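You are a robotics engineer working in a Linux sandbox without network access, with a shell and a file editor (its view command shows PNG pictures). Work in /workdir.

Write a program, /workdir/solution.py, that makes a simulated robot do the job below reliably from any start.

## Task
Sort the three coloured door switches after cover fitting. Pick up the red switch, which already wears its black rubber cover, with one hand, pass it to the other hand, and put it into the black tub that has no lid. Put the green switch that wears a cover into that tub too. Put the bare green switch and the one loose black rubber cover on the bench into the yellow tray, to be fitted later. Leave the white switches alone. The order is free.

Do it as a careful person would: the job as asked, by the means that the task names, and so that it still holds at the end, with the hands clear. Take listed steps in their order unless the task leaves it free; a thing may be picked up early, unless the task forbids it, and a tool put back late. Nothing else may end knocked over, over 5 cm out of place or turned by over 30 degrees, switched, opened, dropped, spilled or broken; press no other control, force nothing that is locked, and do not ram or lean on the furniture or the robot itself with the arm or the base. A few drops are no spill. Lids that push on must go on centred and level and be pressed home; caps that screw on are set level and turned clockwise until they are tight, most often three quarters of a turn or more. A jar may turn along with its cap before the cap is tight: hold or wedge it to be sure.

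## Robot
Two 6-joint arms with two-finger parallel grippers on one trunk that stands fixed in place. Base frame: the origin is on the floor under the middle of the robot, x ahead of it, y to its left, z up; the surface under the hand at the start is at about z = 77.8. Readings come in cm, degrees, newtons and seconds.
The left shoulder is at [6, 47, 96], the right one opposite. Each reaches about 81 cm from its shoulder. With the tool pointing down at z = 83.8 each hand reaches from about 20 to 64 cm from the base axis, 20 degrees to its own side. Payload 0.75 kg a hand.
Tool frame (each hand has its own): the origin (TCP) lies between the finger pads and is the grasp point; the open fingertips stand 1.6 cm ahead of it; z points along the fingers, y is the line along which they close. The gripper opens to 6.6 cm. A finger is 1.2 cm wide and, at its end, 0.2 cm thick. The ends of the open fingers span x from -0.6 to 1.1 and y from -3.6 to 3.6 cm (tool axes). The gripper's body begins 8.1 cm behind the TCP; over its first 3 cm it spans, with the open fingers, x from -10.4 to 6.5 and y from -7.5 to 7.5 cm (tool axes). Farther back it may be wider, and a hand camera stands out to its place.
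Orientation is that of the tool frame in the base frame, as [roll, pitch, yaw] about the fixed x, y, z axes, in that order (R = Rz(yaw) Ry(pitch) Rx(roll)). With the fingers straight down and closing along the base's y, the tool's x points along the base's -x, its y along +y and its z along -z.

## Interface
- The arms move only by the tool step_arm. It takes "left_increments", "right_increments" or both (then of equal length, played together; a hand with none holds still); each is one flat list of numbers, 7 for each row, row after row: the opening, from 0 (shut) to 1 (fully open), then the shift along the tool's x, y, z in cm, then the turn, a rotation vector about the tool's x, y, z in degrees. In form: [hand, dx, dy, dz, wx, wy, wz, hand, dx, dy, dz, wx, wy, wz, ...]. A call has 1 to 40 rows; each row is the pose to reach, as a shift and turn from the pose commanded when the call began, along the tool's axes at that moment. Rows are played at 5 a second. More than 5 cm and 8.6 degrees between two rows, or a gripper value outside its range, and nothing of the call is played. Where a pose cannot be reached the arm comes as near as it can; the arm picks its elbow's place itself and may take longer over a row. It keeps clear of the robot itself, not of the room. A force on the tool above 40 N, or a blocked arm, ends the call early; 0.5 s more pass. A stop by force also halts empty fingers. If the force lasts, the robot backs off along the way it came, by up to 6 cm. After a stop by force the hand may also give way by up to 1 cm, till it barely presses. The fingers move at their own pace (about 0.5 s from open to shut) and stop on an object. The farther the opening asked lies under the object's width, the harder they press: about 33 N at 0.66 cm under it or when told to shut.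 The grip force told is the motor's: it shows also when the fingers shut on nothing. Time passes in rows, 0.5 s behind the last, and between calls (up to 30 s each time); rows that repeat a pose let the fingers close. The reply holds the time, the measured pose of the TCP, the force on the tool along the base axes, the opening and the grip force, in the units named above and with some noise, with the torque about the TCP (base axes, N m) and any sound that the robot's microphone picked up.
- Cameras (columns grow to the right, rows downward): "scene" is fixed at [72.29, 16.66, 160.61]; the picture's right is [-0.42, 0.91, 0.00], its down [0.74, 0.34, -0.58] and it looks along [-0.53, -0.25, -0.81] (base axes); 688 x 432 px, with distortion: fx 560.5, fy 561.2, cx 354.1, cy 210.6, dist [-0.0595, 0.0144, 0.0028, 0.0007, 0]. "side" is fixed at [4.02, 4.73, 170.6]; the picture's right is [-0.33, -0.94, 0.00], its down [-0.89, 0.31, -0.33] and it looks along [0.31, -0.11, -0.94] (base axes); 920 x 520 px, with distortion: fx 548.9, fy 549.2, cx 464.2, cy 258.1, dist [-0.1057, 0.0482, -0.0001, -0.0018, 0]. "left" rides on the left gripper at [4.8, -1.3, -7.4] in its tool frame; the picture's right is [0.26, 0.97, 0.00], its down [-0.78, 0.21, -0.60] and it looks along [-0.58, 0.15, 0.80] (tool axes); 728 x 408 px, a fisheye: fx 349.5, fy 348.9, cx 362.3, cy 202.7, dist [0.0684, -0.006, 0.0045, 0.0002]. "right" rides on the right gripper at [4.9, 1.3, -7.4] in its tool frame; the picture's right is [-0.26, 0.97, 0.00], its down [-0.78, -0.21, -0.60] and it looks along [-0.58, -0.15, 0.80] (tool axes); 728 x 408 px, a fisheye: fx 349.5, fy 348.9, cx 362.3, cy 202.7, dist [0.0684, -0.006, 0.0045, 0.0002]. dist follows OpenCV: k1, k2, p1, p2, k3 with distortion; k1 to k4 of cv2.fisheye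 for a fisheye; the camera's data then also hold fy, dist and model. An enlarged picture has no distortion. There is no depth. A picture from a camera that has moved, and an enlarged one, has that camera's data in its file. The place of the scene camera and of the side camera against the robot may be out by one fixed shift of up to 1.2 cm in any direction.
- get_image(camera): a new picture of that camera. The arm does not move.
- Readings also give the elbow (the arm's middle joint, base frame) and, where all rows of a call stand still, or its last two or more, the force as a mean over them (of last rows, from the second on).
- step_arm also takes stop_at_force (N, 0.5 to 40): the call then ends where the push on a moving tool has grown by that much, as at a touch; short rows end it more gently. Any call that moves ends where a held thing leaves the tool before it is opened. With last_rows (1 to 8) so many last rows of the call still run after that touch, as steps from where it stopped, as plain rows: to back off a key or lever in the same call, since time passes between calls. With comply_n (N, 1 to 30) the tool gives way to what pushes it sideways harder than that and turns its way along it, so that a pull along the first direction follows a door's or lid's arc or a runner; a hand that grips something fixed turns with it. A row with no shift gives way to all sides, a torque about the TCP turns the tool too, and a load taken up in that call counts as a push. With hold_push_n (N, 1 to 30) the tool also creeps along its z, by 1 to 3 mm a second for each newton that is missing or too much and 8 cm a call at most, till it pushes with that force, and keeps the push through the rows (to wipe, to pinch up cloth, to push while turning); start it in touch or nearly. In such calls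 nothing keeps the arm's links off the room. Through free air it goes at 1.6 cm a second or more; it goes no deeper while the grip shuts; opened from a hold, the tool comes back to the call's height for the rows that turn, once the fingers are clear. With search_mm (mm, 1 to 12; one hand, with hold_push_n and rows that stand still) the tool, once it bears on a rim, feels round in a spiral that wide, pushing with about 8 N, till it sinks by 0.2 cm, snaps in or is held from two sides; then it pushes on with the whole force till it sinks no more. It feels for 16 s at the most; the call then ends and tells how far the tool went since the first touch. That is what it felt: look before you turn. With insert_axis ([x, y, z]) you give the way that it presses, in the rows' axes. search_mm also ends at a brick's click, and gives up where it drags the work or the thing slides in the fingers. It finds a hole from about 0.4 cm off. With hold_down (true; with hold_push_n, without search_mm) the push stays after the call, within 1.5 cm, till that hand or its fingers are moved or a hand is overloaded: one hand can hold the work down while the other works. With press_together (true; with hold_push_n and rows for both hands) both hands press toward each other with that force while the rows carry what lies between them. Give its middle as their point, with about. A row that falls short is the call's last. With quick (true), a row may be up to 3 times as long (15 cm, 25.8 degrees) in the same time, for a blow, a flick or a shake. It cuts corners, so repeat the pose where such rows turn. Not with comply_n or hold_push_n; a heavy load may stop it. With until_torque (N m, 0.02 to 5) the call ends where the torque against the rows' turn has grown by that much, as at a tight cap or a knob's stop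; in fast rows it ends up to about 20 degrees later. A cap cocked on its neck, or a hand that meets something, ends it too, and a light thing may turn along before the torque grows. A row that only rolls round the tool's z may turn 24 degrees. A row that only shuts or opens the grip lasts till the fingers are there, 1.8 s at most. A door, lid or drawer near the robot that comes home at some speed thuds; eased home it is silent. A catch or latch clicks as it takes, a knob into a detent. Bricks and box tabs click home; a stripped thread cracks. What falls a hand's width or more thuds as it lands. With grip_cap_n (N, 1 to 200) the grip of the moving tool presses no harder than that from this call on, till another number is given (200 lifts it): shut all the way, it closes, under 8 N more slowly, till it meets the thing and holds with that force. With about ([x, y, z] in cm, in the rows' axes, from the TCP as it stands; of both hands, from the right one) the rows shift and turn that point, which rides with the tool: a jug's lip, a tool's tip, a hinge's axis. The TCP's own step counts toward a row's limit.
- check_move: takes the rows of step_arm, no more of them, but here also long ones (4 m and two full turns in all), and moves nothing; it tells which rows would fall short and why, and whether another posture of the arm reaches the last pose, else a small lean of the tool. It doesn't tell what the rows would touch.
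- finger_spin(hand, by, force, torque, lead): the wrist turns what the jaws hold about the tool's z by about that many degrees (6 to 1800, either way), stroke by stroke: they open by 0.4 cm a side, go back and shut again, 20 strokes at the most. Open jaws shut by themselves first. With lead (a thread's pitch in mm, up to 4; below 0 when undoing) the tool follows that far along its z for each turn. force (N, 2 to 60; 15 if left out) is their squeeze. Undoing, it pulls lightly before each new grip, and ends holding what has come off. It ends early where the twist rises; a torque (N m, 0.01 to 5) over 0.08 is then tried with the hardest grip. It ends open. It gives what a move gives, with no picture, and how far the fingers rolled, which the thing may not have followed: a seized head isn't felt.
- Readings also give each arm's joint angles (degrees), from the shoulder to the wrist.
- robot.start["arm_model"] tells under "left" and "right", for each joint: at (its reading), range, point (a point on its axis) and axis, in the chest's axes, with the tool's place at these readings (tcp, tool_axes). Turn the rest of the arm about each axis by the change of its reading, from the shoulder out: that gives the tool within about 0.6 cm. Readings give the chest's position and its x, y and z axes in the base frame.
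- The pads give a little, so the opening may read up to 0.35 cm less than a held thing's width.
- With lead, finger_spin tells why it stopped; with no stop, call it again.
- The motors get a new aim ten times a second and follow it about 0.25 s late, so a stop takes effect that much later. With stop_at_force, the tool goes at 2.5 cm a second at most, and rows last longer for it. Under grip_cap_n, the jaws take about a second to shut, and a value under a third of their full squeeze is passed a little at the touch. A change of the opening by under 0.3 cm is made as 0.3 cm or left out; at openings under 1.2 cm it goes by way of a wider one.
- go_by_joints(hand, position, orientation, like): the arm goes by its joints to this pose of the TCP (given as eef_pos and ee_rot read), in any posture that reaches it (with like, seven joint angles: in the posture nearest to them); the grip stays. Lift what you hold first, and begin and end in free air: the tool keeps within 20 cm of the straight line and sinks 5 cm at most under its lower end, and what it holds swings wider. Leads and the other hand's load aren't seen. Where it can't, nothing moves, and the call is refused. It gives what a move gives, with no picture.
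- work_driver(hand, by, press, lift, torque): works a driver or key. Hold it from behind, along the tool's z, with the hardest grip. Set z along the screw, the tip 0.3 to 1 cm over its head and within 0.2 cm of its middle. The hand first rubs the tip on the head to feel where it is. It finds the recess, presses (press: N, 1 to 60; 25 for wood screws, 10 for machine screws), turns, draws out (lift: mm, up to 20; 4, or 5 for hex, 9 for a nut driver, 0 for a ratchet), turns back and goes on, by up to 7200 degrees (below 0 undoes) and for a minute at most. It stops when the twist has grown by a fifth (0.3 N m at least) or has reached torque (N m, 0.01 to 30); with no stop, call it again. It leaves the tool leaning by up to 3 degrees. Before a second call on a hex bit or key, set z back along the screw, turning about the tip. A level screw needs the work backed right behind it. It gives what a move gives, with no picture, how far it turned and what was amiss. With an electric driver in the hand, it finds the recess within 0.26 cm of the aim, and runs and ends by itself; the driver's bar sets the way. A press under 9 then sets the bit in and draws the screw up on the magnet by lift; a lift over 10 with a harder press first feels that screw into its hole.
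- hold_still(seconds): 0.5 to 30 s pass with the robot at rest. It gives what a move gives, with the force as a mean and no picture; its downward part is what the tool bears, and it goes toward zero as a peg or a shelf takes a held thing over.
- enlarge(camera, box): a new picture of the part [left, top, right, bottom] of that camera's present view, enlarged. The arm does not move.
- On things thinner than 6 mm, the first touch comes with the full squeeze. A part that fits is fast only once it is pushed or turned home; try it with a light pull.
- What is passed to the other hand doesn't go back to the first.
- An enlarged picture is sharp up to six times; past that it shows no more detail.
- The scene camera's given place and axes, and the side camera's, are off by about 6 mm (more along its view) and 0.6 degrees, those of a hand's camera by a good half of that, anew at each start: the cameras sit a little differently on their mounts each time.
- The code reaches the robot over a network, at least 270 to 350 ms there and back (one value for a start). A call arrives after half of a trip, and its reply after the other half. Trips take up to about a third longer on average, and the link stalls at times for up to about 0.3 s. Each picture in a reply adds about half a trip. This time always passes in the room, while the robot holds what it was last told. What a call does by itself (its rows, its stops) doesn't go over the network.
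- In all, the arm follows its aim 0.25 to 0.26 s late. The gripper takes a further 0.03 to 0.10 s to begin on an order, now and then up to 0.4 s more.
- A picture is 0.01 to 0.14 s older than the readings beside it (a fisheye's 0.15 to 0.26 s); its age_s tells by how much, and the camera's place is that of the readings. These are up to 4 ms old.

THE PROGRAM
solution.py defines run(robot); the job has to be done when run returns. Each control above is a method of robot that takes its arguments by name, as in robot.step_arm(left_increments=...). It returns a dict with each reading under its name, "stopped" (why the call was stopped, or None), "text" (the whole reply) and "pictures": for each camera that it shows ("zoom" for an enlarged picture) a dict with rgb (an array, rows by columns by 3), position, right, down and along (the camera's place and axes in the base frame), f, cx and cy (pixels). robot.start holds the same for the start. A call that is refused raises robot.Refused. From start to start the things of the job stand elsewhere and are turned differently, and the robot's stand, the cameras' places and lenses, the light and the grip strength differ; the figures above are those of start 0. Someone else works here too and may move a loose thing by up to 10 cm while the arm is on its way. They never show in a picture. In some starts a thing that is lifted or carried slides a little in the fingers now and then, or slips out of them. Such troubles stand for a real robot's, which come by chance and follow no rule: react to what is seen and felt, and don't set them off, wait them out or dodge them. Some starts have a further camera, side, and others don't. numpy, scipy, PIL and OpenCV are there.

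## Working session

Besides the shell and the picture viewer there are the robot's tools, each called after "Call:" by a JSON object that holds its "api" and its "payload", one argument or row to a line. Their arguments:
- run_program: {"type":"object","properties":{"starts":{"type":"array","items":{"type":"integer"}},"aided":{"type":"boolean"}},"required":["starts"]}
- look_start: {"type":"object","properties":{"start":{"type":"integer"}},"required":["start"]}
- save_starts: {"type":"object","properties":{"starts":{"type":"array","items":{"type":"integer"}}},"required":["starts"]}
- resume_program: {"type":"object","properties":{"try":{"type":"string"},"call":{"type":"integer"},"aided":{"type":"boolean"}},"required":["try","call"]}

Start 0 reads:
clock: 0.0
left_eef_pos: [27.81, 8.27, 107.69]
left_ee_rot: [179.4, -0.3, 180.0]
left_ft_force: [0.3, -0.4, 0.8]
left_moment: [-0.02, 0.02, 0.0]
left_gripper_width: 6.59
left_grasp_force: 0.0
left_joint angles: [60.6, 18.4, 0.0, 61.9, 0.0, 100.4, 60.5]
left_elbow: [13.39, 33.79, 122.6]
right_eef_pos: [30.68, -17.78, 111.76]
right_ee_rot: [-179.7, -0.3, -179.9]
right_ft_force: [0.3, -0.3, -0.8]
right_moment: [-0.05, 0.01, 0.0]
right_gripper_width: 6.59
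right_grasp_force: 0.0
right_joint angles: [49.8, 6.1, 0.0, 71.3, 0.0, 103.1, 49.7]
right_elbow: [11.89, -40.01, 125.2]
chest position: [0.03, -0.01, 95.99]
chest axes: [[1.0, 0.0, 0.0], [0.0, 1.0, 0.0], [0.0, 0.0, 1.0]]
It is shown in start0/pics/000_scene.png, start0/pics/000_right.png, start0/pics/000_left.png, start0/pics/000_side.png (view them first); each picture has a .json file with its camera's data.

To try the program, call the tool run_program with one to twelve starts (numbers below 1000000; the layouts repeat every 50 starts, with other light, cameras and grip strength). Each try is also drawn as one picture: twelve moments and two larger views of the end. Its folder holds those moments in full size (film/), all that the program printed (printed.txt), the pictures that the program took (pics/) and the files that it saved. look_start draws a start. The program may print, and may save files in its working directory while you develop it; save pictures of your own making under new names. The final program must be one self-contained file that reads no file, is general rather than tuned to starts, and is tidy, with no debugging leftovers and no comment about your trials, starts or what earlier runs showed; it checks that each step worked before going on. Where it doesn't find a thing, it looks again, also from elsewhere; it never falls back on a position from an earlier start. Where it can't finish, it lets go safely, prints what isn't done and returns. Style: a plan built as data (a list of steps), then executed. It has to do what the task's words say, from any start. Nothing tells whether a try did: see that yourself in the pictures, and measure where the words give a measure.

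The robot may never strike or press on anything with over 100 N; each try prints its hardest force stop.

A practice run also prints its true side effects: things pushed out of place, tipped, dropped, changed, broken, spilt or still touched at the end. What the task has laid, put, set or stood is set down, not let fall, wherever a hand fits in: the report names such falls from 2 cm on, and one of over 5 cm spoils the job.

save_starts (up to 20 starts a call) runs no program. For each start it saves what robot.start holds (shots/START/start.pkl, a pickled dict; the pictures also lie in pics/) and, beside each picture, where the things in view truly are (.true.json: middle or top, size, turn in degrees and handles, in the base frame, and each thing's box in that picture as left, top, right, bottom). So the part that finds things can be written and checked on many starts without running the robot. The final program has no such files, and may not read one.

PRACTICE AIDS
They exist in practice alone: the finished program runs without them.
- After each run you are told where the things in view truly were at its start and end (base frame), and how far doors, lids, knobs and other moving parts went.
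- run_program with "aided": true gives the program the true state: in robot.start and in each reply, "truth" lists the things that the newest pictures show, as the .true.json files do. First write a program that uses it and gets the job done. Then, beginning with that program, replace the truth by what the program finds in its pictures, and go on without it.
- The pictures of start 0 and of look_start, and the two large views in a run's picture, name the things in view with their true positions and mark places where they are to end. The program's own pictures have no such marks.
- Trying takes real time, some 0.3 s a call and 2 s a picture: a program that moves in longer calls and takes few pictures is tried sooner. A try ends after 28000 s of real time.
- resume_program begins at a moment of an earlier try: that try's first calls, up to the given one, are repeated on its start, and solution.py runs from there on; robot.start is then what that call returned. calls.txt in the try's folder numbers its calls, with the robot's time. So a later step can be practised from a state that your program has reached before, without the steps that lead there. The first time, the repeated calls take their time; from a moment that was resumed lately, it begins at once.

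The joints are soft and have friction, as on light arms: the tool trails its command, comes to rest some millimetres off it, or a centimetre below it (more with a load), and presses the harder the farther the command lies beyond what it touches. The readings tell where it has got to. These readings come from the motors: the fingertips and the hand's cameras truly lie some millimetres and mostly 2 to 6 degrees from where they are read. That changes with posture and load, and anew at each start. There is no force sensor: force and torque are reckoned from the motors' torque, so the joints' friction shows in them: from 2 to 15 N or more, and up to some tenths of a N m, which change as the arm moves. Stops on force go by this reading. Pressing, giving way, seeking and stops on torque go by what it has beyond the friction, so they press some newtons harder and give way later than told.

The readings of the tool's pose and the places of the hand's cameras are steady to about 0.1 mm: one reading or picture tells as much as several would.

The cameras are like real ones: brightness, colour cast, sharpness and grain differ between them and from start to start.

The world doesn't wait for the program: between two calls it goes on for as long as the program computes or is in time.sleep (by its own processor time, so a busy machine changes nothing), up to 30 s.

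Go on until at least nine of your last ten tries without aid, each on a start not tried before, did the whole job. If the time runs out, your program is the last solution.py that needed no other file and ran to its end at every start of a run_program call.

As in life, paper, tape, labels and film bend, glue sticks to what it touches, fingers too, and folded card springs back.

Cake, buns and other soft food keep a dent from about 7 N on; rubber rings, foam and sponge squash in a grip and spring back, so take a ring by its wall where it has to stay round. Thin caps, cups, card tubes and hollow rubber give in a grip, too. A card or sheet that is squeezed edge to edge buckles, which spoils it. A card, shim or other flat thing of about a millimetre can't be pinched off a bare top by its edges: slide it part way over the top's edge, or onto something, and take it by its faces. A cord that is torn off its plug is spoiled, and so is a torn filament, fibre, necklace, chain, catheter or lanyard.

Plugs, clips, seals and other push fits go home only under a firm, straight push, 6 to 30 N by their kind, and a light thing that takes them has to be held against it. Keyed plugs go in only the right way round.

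```bash
cd /workdir; ls -laR . | head -50; cat start0/pics/*.json; nproc; free -g; python3 -c "import cv2, scipy, numpy, sys; print(cv2.__version__, scipy.__version__, numpy.__version__, sys.version)"; pip list 2>/dev/null
```

```text
.:
total 16
drwxr-xr-x  4 agent agent 4096 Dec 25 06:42 .
drwxr-xr-x 22 root  root  4096 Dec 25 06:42 ..
drwxr-xr-x  2 agent agent 4096 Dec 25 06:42 pics
drwxr-xr-x  3 agent agent 4096 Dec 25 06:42 start0

./pics:
total 8
drwxr-xr-x 2 agent agent 4096 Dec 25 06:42 .
drwxr-xr-x 4 agent agent 4096 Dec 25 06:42 ..

./start0:
total 12
drwxr-xr-x 3 agent agent 4096 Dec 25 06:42 .
drwxr-xr-x 4 agent agent 4096 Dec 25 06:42 ..
drwxr-xr-x 2 agent agent 4096 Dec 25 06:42 pics

./start0/pics:
total 1788
drwxr-xr-x 2 agent agent   4096 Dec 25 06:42 .
drwxr-xr-x 3 agent agent   4096 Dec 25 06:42 ..
-rw-r--r-- 1 agent agent    269 Jan  1  1970 000_left.json
-rw-r--r-- 1 agent agent 393491 Jan  1  1970 000_left.png
-rw-r--r-- 1 agent agent    273 Jan  1  1970 000_right.json
-rw-r--r-- 1 agent agent 389739 Jan  1  1970 000_right.png
-rw-r--r-- 1 agent agent    273 Jan  1  1970 000_scene.json
-rw-r--r-- 1 agent agent 390832 Jan  1  1970 000_scene.png
-rw-r--r-- 1 agent agent    272 Jan  1  1970 000_side.json
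-rw-r--r-- 1 agent agent 621694 Jan  1  1970 000_side.png
{"position": [23.01, 6.96, 115.13], "right": [-0.2564, 0.9665, 0.0114], "down": [0.7794, 0.1998, 0.594], "along": [0.5718, 0.1611, -0.8044], "f": 349.5, "cx": 362.3, "cy": 202.7, "fy": 348.9, "dist": [0.0684, -0.006, 0.0045, 0.0002], "model": "fisheye", "age_s": 0.186}{"position": [25.95, -16.52, 119.21], "right": [0.2534, 0.9673, -0.007], "down": [0.7796, -0.1999, 0.5936], "along": [0.5728, -0.1559, -0.8048], "f": 349.5, "cx": 362.3, "cy": 202.7, "fy": 348.9, "dist": [0.0684, -0.006, 0.0045, 0.0002], "model": "fisheye", "age_s": 0.214}{"position": [72.29, 16.66, 160.61], "right": [-0.422, 0.9066, 0.0], "down": [0.7356, 0.3424, -0.5845], "along": [-0.5299, -0.2467, -0.8114], "f": 560.5, "cx": 354.1, "cy": 210.6, "fy": 561.2, "dist": [-0.0595, 0.0144, 0.0028, 0.0007, 0], "model": "radial", "age_s": 0.018}{"position": [4.02, 4.73, 170.6], "right": [-0.3311, -0.9436, 0.0], "down": [-0.8912, 0.3127, -0.3285], "along": [0.31, -0.1088, -0.9445], "f": 548.9, "cx": 464.2, "cy": 258.1, "fy": 549.2, "dist": [-0.1057, 0.0482, -0.0001, -0.0018, 0], "model": "radial", "age_s": 0.041}2
               total        used        free      shared  buff/cache   available
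Mem:               3           0           3           0           0           3
Swap:              0           0           0
4.12.0 1.16.1 2.3.5 3.13.15 (main, Aug  5 2026, 12:25:43) [GCC 15.3.0]
```

View /workdir/start0/pics/000_scene.png

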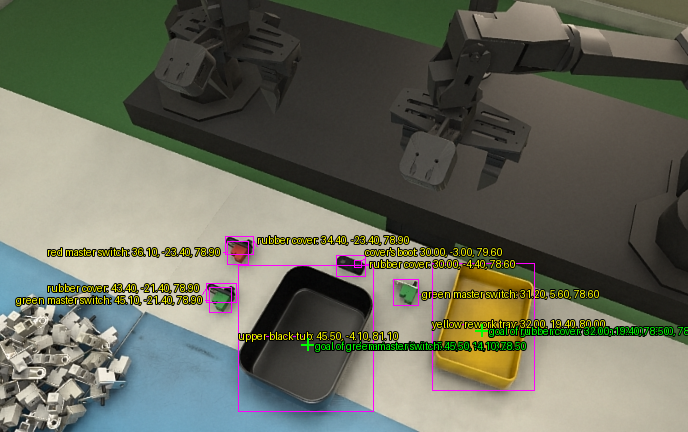

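View /workdir/start0/pics/000_side.png

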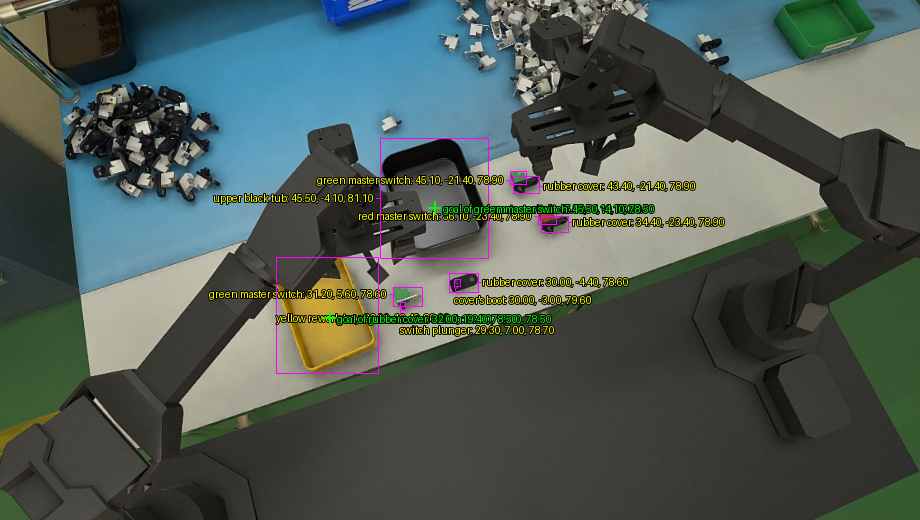

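View /workdir/start0/pics/000_left.png

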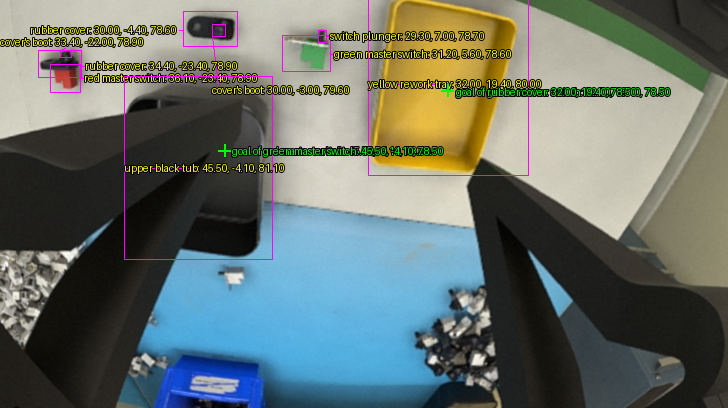

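View /workdir/start0/pics/000_right.png

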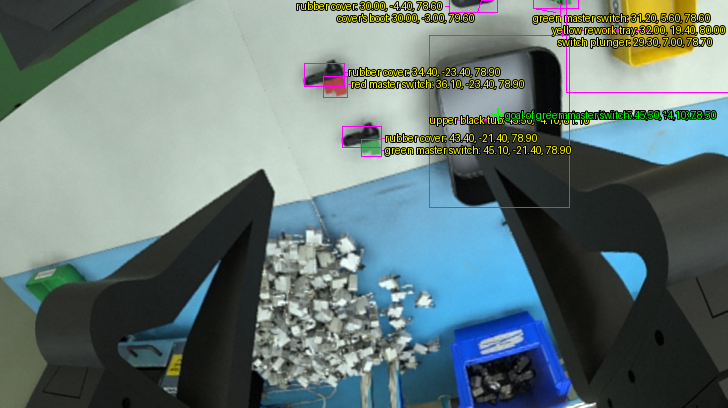

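Call:
{"api": "save_starts", "payload": {
  "starts": [0,1,2,3,4,5,6,7,8,9,10,11,12,13,14,15,16,17,18,19]
}}

```text
shots/0: start.pkl, pics/000_scene.true.json, pics/000_right.true.json, pics/000_left.true.json, pics/000_side.true.json
shots/1: start.pkl, pics/000_scene.true.json, pics/000_right.true.json, pics/000_left.true.json, pics/000_side.true.json
shots/2: start.pkl, pics/000_scene.true.json, pics/000_right.true.json, pics/000_left.true.json, pics/000_side.true.json
shots/3: start.pkl, pics/000_scene.true.json, pics/000_right.true.json, pics/000_left.true.json, pics/000_side.true.json
shots/4: start.pkl, pics/000_scene.true.json, pics/000_right.true.json, pics/000_left.true.json, pics/000_side.true.json
shots/5: start.pkl, pics/000_scene.true.json, pics/000_right.true.json, pics/000_left.true.json, pics/000_side.true.json
shots/6: start.pkl, pics/000_scene.true.json, pics/000_right.true.json, pics/000_left.true.json, pics/000_side.true.json
shots/7: start.pkl, pics/000_scene.true.json, pics/000_right.true.json, pics/000_left.true.json, pics/000_side.true.json
shots/8: start.pkl, pics/000_scene.true.json, pics/000_right.true.json, pics/000_left.true.json, pics/000_side.true.json
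shots/9: start.pkl, pics/000_scene.true.json, pics/000_right.true.json, pics/000_left.true.json, pics/000_side.true.json
shots/10: start.pkl, pics/000_scene.true.json, pics/000_right.true.json, pics/000_left.true.json, pics/000_side.true.json
shots/11: start.pkl, pics/000_scene.true.json, pics/000_right.true.json, pics/000_left.true.json, pics/000_side.true.json
shots/12: start.pkl, pics/000_scene.true.json, pics/000_right.true.json, pics/000_left.true.json, pics/000_side.true.json
shots/13: start.pkl, pics/000_scene.true.json, pics/000_right.true.json, pics/000_left.true.json, pics/000_side.true.json
shots/14: start.pkl, pics/000_scene.true.json, pics/000_right.true.json, pics/000_left.true.json, pics/000_side.true.json
shots/15: start.pkl, pics/000_scene.true.json, pics/000_right.true.json, pics/000_left.true.json, pics/000_side.true.json
shots/16: start.pkl, pics/000_scene.true.json, pics/000_right.true.json, pics/000_left.true.json, pics/000_side.true.json
shots/17: start.pkl, pics/000_scene.true.json, pics/000_right.true.json, pics/000_left.true.json, pics/000_side.true.json
shots/18: start.pkl, pics/000_scene.true.json, pics/000_right.true.json, pics/000_left.true.json, pics/000_side.true.json
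shots/19: start.pkl, pics/000_scene.true.json, pics/000_right.true.json, pics/000_left.true.json, pics/000_side.true.json
```

```bash
cd /workdir; ls shots/0 shots/0/pics; python3 -c "
import pickle, json
d=pickle.load(open('shots/0/start.pkl','rb'))
for k,v in d.items():
    if k=='pictures':
        for c,p in v.items():
            print(c,{kk:(vv if kk!='rgb' else vv.shape) for kk,vv in p.items()})
    else: print(k,':',v)
"; cat shots/0/pics/000_scene.true.json; echo; cat shots/0/pics/000_side.true.json
```

```text
shots/0:
pics
start.pkl

shots/0/pics:
000_left.json
000_left.png
000_left.true.json
000_right.json
000_right.png
000_right.true.json
000_scene.json
000_scene.png
000_scene.true.json
000_side.json
000_side.png
000_side.true.json
stopped : None
text : clock: 0.0
left_eef_pos: [27.81, 8.27, 107.69]
left_ee_rot: [179.4, -0.3, 180.0]
left_ft_force: [0.3, -0.4, 0.8]
left_moment: [-0.02, 0.02, 0.0]
left_gripper_width: 6.59
left_grasp_force: 0.0
left_joint angles: [60.6, 18.4, 0.0, 61.9, 0.0, 100.4, 60.5]
left_elbow: [13.39, 33.79, 122.6]
right_eef_pos: [30.68, -17.78, 111.76]
right_ee_rot: [-179.7, -0.3, -179.9]
right_ft_force: [0.3, -0.3, -0.8]
right_moment: [-0.05, 0.01, 0.0]
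right_gripper_width: 6.59
right_grasp_force: 0.0
right_joint angles: [49.8, 6.1, 0.0, 71.3, 0.0, 103.1, 49.7]
right_elbow: [11.89, -40.01, 125.2]
chest position: [0.03, -0.01, 95.99]
chest axes: [[1.0, 0.0, 0.0], [0.0, 1.0, 0.0], [0.0, 0.0, 1.0]]
clock : 0.0
left_eef_pos : [27.81, 8.27, 107.69]
left_ee_rot : [179.4, -0.3, 180.0]
left_ft_force : [0.3, -0.4, 0.8]
left_moment : [-0.02, 0.02, 0.0]
left_gripper_width : 6.59
left_grasp_force : 0.0
left_joint angles : [60.6, 18.4, 0.0, 61.9, 0.0, 100.4, 60.5]
left_elbow : [13.39, 33.79, 122.6]
right_eef_pos : [30.68, -17.78, 111.76]
right_ee_rot : [-179.7, -0.3, -179.9]
right_ft_force : [0.3, -0.3, -0.8]
right_moment : [-0.05, 0.01, 0.0]
right_gripper_width : 6.59
right_grasp_force : 0.0
right_joint angles : [49.8, 6.1, 0.0, 71.3, 0.0, 103.1, 49.7]
right_elbow : [11.89, -40.01, 125.2]
chest position : [0.03, -0.01, 95.99]
chest axes : [[1.0, 0.0, 0.0], [0.0, 1.0, 0.0], [0.0, 0.0, 1.0]]
scene {'position': array([ 72.29,  16.66, 160.61]), 'right': array([-0.422 ,  0.9066,  0.    ]), 'down': array([ 0.7356,  0.3424, -0.5845]), 'along': array([-0.5299, -0.2467, -0.8114]), 'f': 560.5, 'cx': 354.1, 'cy': 210.6, 'fy': 561.2, 'dist': array([-0.0595,  0.0144,  0.0028,  0.0007,  0.    ]), 'model': 'radial', 'age_s': 0.018, 'rgb': (432, 688, 3)}
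right {'position': array([ 25.95, -16.52, 119.21]), 'right': array([ 0.2534,  0.9673, -0.007 ]), 'down': array([ 0.7796, -0.1999,  0.5936]), 'along': array([ 0.5728, -0.1559, -0.8048]), 'f': 349.5, 'cx': 362.3, 'cy': 202.7, 'fy': 348.9, 'dist': array([ 0.0684, -0.006 ,  0.0045,  0.0002]), 'model': 'fisheye', 'age_s': 0.214, 'rgb': (408, 728, 3)}
left {'position': array([ 23.01,   6.96, 115.13]), 'right': array([-0.2564,  0.9665,  0.0114]), 'down': array([0.7794, 0.1998, 0.594 ]), 'along': array([ 0.5718,  0.1611, -0.8044]), 'f': 349.5, 'cx': 362.3, 'cy': 202.7, 'fy': 348.9, 'dist': array([ 0.0684, -0.006 ,  0.0045,  0.0002]), 'model': 'fisheye', 'age_s': 0.186, 'rgb': (408, 728, 3)}
side {'position': array([  4.02,   4.73, 170.6 ]), 'right': array([-0.3311, -0.9436,  0.    ]), 'down': array([-0.8912,  0.3127, -0.3285]), 'along': array([ 0.31  , -0.1088, -0.9445]), 'f': 548.9, 'cx': 464.2, 'cy': 258.1, 'fy': 549.2, 'dist': array([-1.057e-01,  4.820e-02, -1.000e-04, -1.800e-03,  0.000e+00]), 'model': 'radial', 'age_s': 0.041, 'rgb': (520, 920, 3)}
arm_model : {'left': {'at': [60.59, 18.37, 0.0, 61.9, 0.05, 100.41, 60.53], 'range': [[-175.0, 175.0], [-104.0, 70.0], [0.0, 0.0], [2.0, 178.0], [-175.0, 175.0], [-105.0, 126.0], [-175.0, 175.0]], 'point': [[6.0, 47.0, -4.81], [6.0, 47.0, 0.0], [6.0, 47.0, 0.0], [13.42, 33.84, 26.59], [23.1, 16.67, 29.97], [27.94, 8.08, 31.66], [27.87, 8.19, 21.19]], 'axis': [[0.0, 0.0, -1.0], [0.8712, 0.491, 0.0], [0.0, 0.0, 0.0], [0.8712, 0.491, 0.0], [-0.484, 0.8586, -0.1689], [0.8712, 0.4909, -0.0008], [0.0066, -0.0101, 0.9999]], 'slides': [False, False, False, False, False, False, False], 'tcp': [27.81, 8.28, 11.69], 'tool_axes': [[-1.0, 0.0005, 0.0058], [0.0005, 1.0, 0.01], [-0.0058, 0.01, -0.9999]]}, 'right': {'at': [49.8, 6.14, 0.0, 71.27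, 0.04, 103.06, 49.65], 'range': [[-175.0, 175.0], [-104.0, 70.0], [0.0, 0.0], [2.0, 178.0], [-175.0, 175.0], [-105.0, 126.0], [-175.0, 175.0]], 'point': [[6.0, -47.0, -4.8], [6.0, -47.0, 0.0], [6.0, -47.0, 0.0], [11.89, -40.03, 29.19], [24.49, -25.12, 33.55], [30.79, -17.67, 35.73], [30.73, -17.73, 25.26]], 'axis': [[0.0, 0.0, 1.0], [-0.7637, 0.6455, 0.0], [0.0, 0.0, 0.0], [-0.7637, 0.6455, 0.0], [0.63, 0.7454, 0.2181], [-0.7638, 0.6454, 0.0008], [-0.0058, -0.0057, -1.0]], 'slides': [False, False, False, False, False, False, False], 'tcp': [30.68, -17.78, 15.76], 'tool_axes': [[-1.0, -0.0018, 0.005], [-0.0018, 1.0, -0.0057], [-0.005, -0.0057, -1.0]]}}
{"time_s": 0.0, "things": [{"name": "red master switch", "centre": [36.1, -23.4, 78.9], "size": [4.5, 1.8, 2.8], "yaw": -90.0, "tilt": 90, "foot_top_z": [78.0, 79.8], "box": [227, 241, 248, 264]}, {"name": "upper black tub", "centre": [45.5, -4.1, 81.1], "size": [14.5, 18.9, 6.3], "yaw": -90.0, "tilt": 1, "foot_top_z": [77.8, 84.3], "box": [238, 265, 373, 411]}, {"name": "green master switch", "centre": [45.1, -21.4, 78.9], "size": [4.5, 1.8, 2.8], "yaw": -90.0, "tilt": 90, "foot_top_z": [78.0, 79.8], "box": [209, 287, 231, 312]}, {"name": "green master switch", "centre": [31.2, 5.6, 78.6], "size": [4.5, 1.8, 2.8], "yaw": -90.0, "tilt": 85, "foot_top_z": [77.6, 79.6], "box": [393, 279, 418, 305]}, {"name": "yellow rework tray", "centre": [32.0, 19.4, 80.0], "size": [17.0, 12.0, 4.5], "yaw": 5.0, "tilt": 0, "foot_top_z": [77.8, 82.3], "box": [432, 263, 534, 390]}, {"name": "rubber cover", "centre": [30.0, -4.4, 78.6], "size": [5.0, 2.2, 1.5], "yaw": -90.0, "tilt": 0, "foot_top_z": [77.8, 79.3], "box": [336, 255, 365, 276]}, {"name": "switch plunger", "centre": [29.3, 7.0, 78.7], "handles": [[28.7, 7.0, 78.8]], "moves": "slides",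 "axis": [1.0, 0.0, -0.08], "now": 0.0, "shut_open": [0.0, 0.8]}, {"name": "cover's boot", "centre": [30.0, -3.0, 79.6], "handles": [[30.0, -3.0, 79.8]], "moves": "slides", "axis": [0.0, 0.0, -1.0], "now": 0.0, "shut_open": [0.0, 0.4], "box": [354, 260, 361, 267]}, {"name": "cover's boot", "centre": [33.4, -22.0, 78.9], "handles": [[33.2, -22.0, 78.9]], "moves": "slides", "axis": [1.0, 0.0, 0.0], "now": 0.0, "shut_open": [0.0, 0.4]}, {"name": "rubber cover", "centre": [34.4, -23.4, 78.9], "size": [5.0, 2.2, 1.5], "yaw": -90.0, "tilt": 90, "foot_top_z": [77.8, 80.0], "box": [225, 236, 253, 254]}, {"name": "rubber cover", "centre": [43.4, -21.4, 78.9], "size": [5.0, 2.2, 1.5], "yaw": -90.0, "tilt": 90, "foot_top_z": [77.8, 80.0], "box": [206, 283, 236, 302]}]}
{"time_s": 0.0, "things": [{"name": "red master switch", "centre": [36.1, -23.4, 78.9], "size": [4.5, 1.8, 2.8], "yaw": -90.0, "tilt": 90, "foot_top_z": [78.0, 79.8], "box": [538, 210, 556, 224]}, {"name": "upper black tub", "centre": [45.5, -4.1, 81.1], "size": [14.5, 18.9, 6.3], "yaw": -90.0, "tilt": 1, "foot_top_z": [77.8, 84.3], "box": [380, 138, 488, 258]}, {"name": "green master switch", "centre": [45.1, -21.4, 78.9], "size": [4.5, 1.8, 2.8], "yaw": -90.0, "tilt": 90, "foot_top_z": [78.0, 79.8], "box": [510, 171, 526, 184]}, {"name": "green master switch", "centre": [31.2, 5.6, 78.6], "size": [4.5, 1.8, 2.8], "yaw": -90.0, "tilt": 85, "foot_top_z": [77.6, 79.6], "box": [393, 287, 422, 306]}, {"name": "yellow rework tray", "centre": [32.0, 19.4, 80.0], "size": [17.0, 12.0, 4.5], "yaw": 5.0, "tilt": 0, "foot_top_z": [77.8, 82.3], "box": [276, 257, 378, 373]}, {"name": "rubber cover", "centre": [30.0, -4.4, 78.6], "size": [5.0, 2.2, 1.5], "yaw": -90.0, "tilt": 0, "foot_top_z": [77.8, 79.3], "box": [449, 273, 478,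 292]}, {"name": "switch plunger", "centre": [29.3, 7.0, 78.7], "handles": [[28.7, 7.0, 78.8]], "moves": "slides", "axis": [1.0, 0.0, -0.08], "now": 0.0, "shut_open": [0.0, 0.8], "box": [400, 302, 405, 310]}, {"name": "cover's boot", "centre": [30.0, -3.0, 79.6], "handles": [[30.0, -3.0, 79.8]], "moves": "slides", "axis": [0.0, 0.0, -1.0], "now": 0.0, "shut_open": [0.0, 0.4], "box": [454, 279, 460, 286]}, {"name": "cover's boot", "centre": [33.4, -22.0, 78.9], "handles": [[33.2, -22.0, 78.9]], "moves": "slides", "axis": [1.0, 0.0, 0.0], "now": 0.0, "shut_open": [0.0, 0.4]}, {"name": "rubber cover", "centre": [34.4, -23.4, 78.9], "size": [5.0, 2.2, 1.5], "yaw": -90.0, "tilt": 90, "foot_top_z": [77.8, 80.0], "box": [541, 216, 568, 232]}, {"name": "rubber cover", "centre": [43.4, -21.4, 78.9], "size": [5.0, 2.2, 1.5], "yaw": -90.0, "tilt": 90, "foot_top_z": [77.8, 80.0], "box": [513, 176, 539, 193]}]}
```

Call:
{"api": "save_starts", "payload": {
  "starts": [20,21,22,23,24,25,26,27,28,29,30,31,32,33,34,35,36,37,38,39]
}}

```text
shots/20: start.pkl, pics/000_scene.true.json, pics/000_right.true.json, pics/000_left.true.json, pics/000_side.true.json
shots/21: start.pkl, pics/000_scene.true.json, pics/000_right.true.json, pics/000_left.true.json, pics/000_side.true.json
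shots/22: start.pkl, pics/000_scene.true.json, pics/000_right.true.json, pics/000_left.true.json, pics/000_side.true.json
shots/23: start.pkl, pics/000_scene.true.json, pics/000_right.true.json, pics/000_left.true.json, pics/000_side.true.json
shots/24: start.pkl, pics/000_scene.true.json, pics/000_right.true.json, pics/000_left.true.json, pics/000_side.true.json
shots/25: start.pkl, pics/000_scene.true.json, pics/000_right.true.json, pics/000_left.true.json, pics/000_side.true.json
shots/26: start.pkl, pics/000_scene.true.json, pics/000_right.true.json, pics/000_left.true.json, pics/000_side.true.json
shots/27: start.pkl, pics/000_scene.true.json, pics/000_right.true.json, pics/000_left.true.json, pics/000_side.true.json
shots/28: start.pkl, pics/000_scene.true.json, pics/000_right.true.json, pics/000_left.true.json, pics/000_side.true.json
shots/29: start.pkl, pics/000_scene.true.json, pics/000_right.true.json, pics/000_left.true.json, pics/000_side.true.json
shots/30: start.pkl, pics/000_scene.true.json, pics/000_right.true.json, pics/000_left.true.json, pics/000_side.true.json
shots/31: start.pkl, pics/000_scene.true.json, pics/000_right.true.json, pics/000_left.true.json, pics/000_side.true.json
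shots/32: start.pkl, pics/000_scene.true.json, pics/000_right.true.json, pics/000_left.true.json, pics/000_side.true.json
shots/33: start.pkl, pics/000_scene.true.json, pics/000_right.true.json, pics/000_left.true.json, pics/000_side.true.json
shots/34: start.pkl, pics/000_scene.true.json, pics/000_right.true.json, pics/000_left.true.json, pics/000_side.true.json
shots/35: start.pkl, pics/000_scene.true.json, pics/000_right.true.json, pics/000_left.true.json, pics/000_side.true.json
shots/36: start.pkl, pics/000_scene.true.json, pics/000_right.true.json, pics/000_left.true.json, pics/000_side.true.json
shots/37: start.pkl, pics/000_scene.true.json, pics/000_right.true.json, pics/000_left.true.json, pics/000_side.true.json
shots/38: start.pkl, pics/000_scene.true.json, pics/000_right.true.json, pics/000_left.true.json, pics/000_side.true.json
shots/39: start.pkl, pics/000_scene.true.json, pics/000_right.true.json, pics/000_left.true.json, pics/000_side.true.json
```

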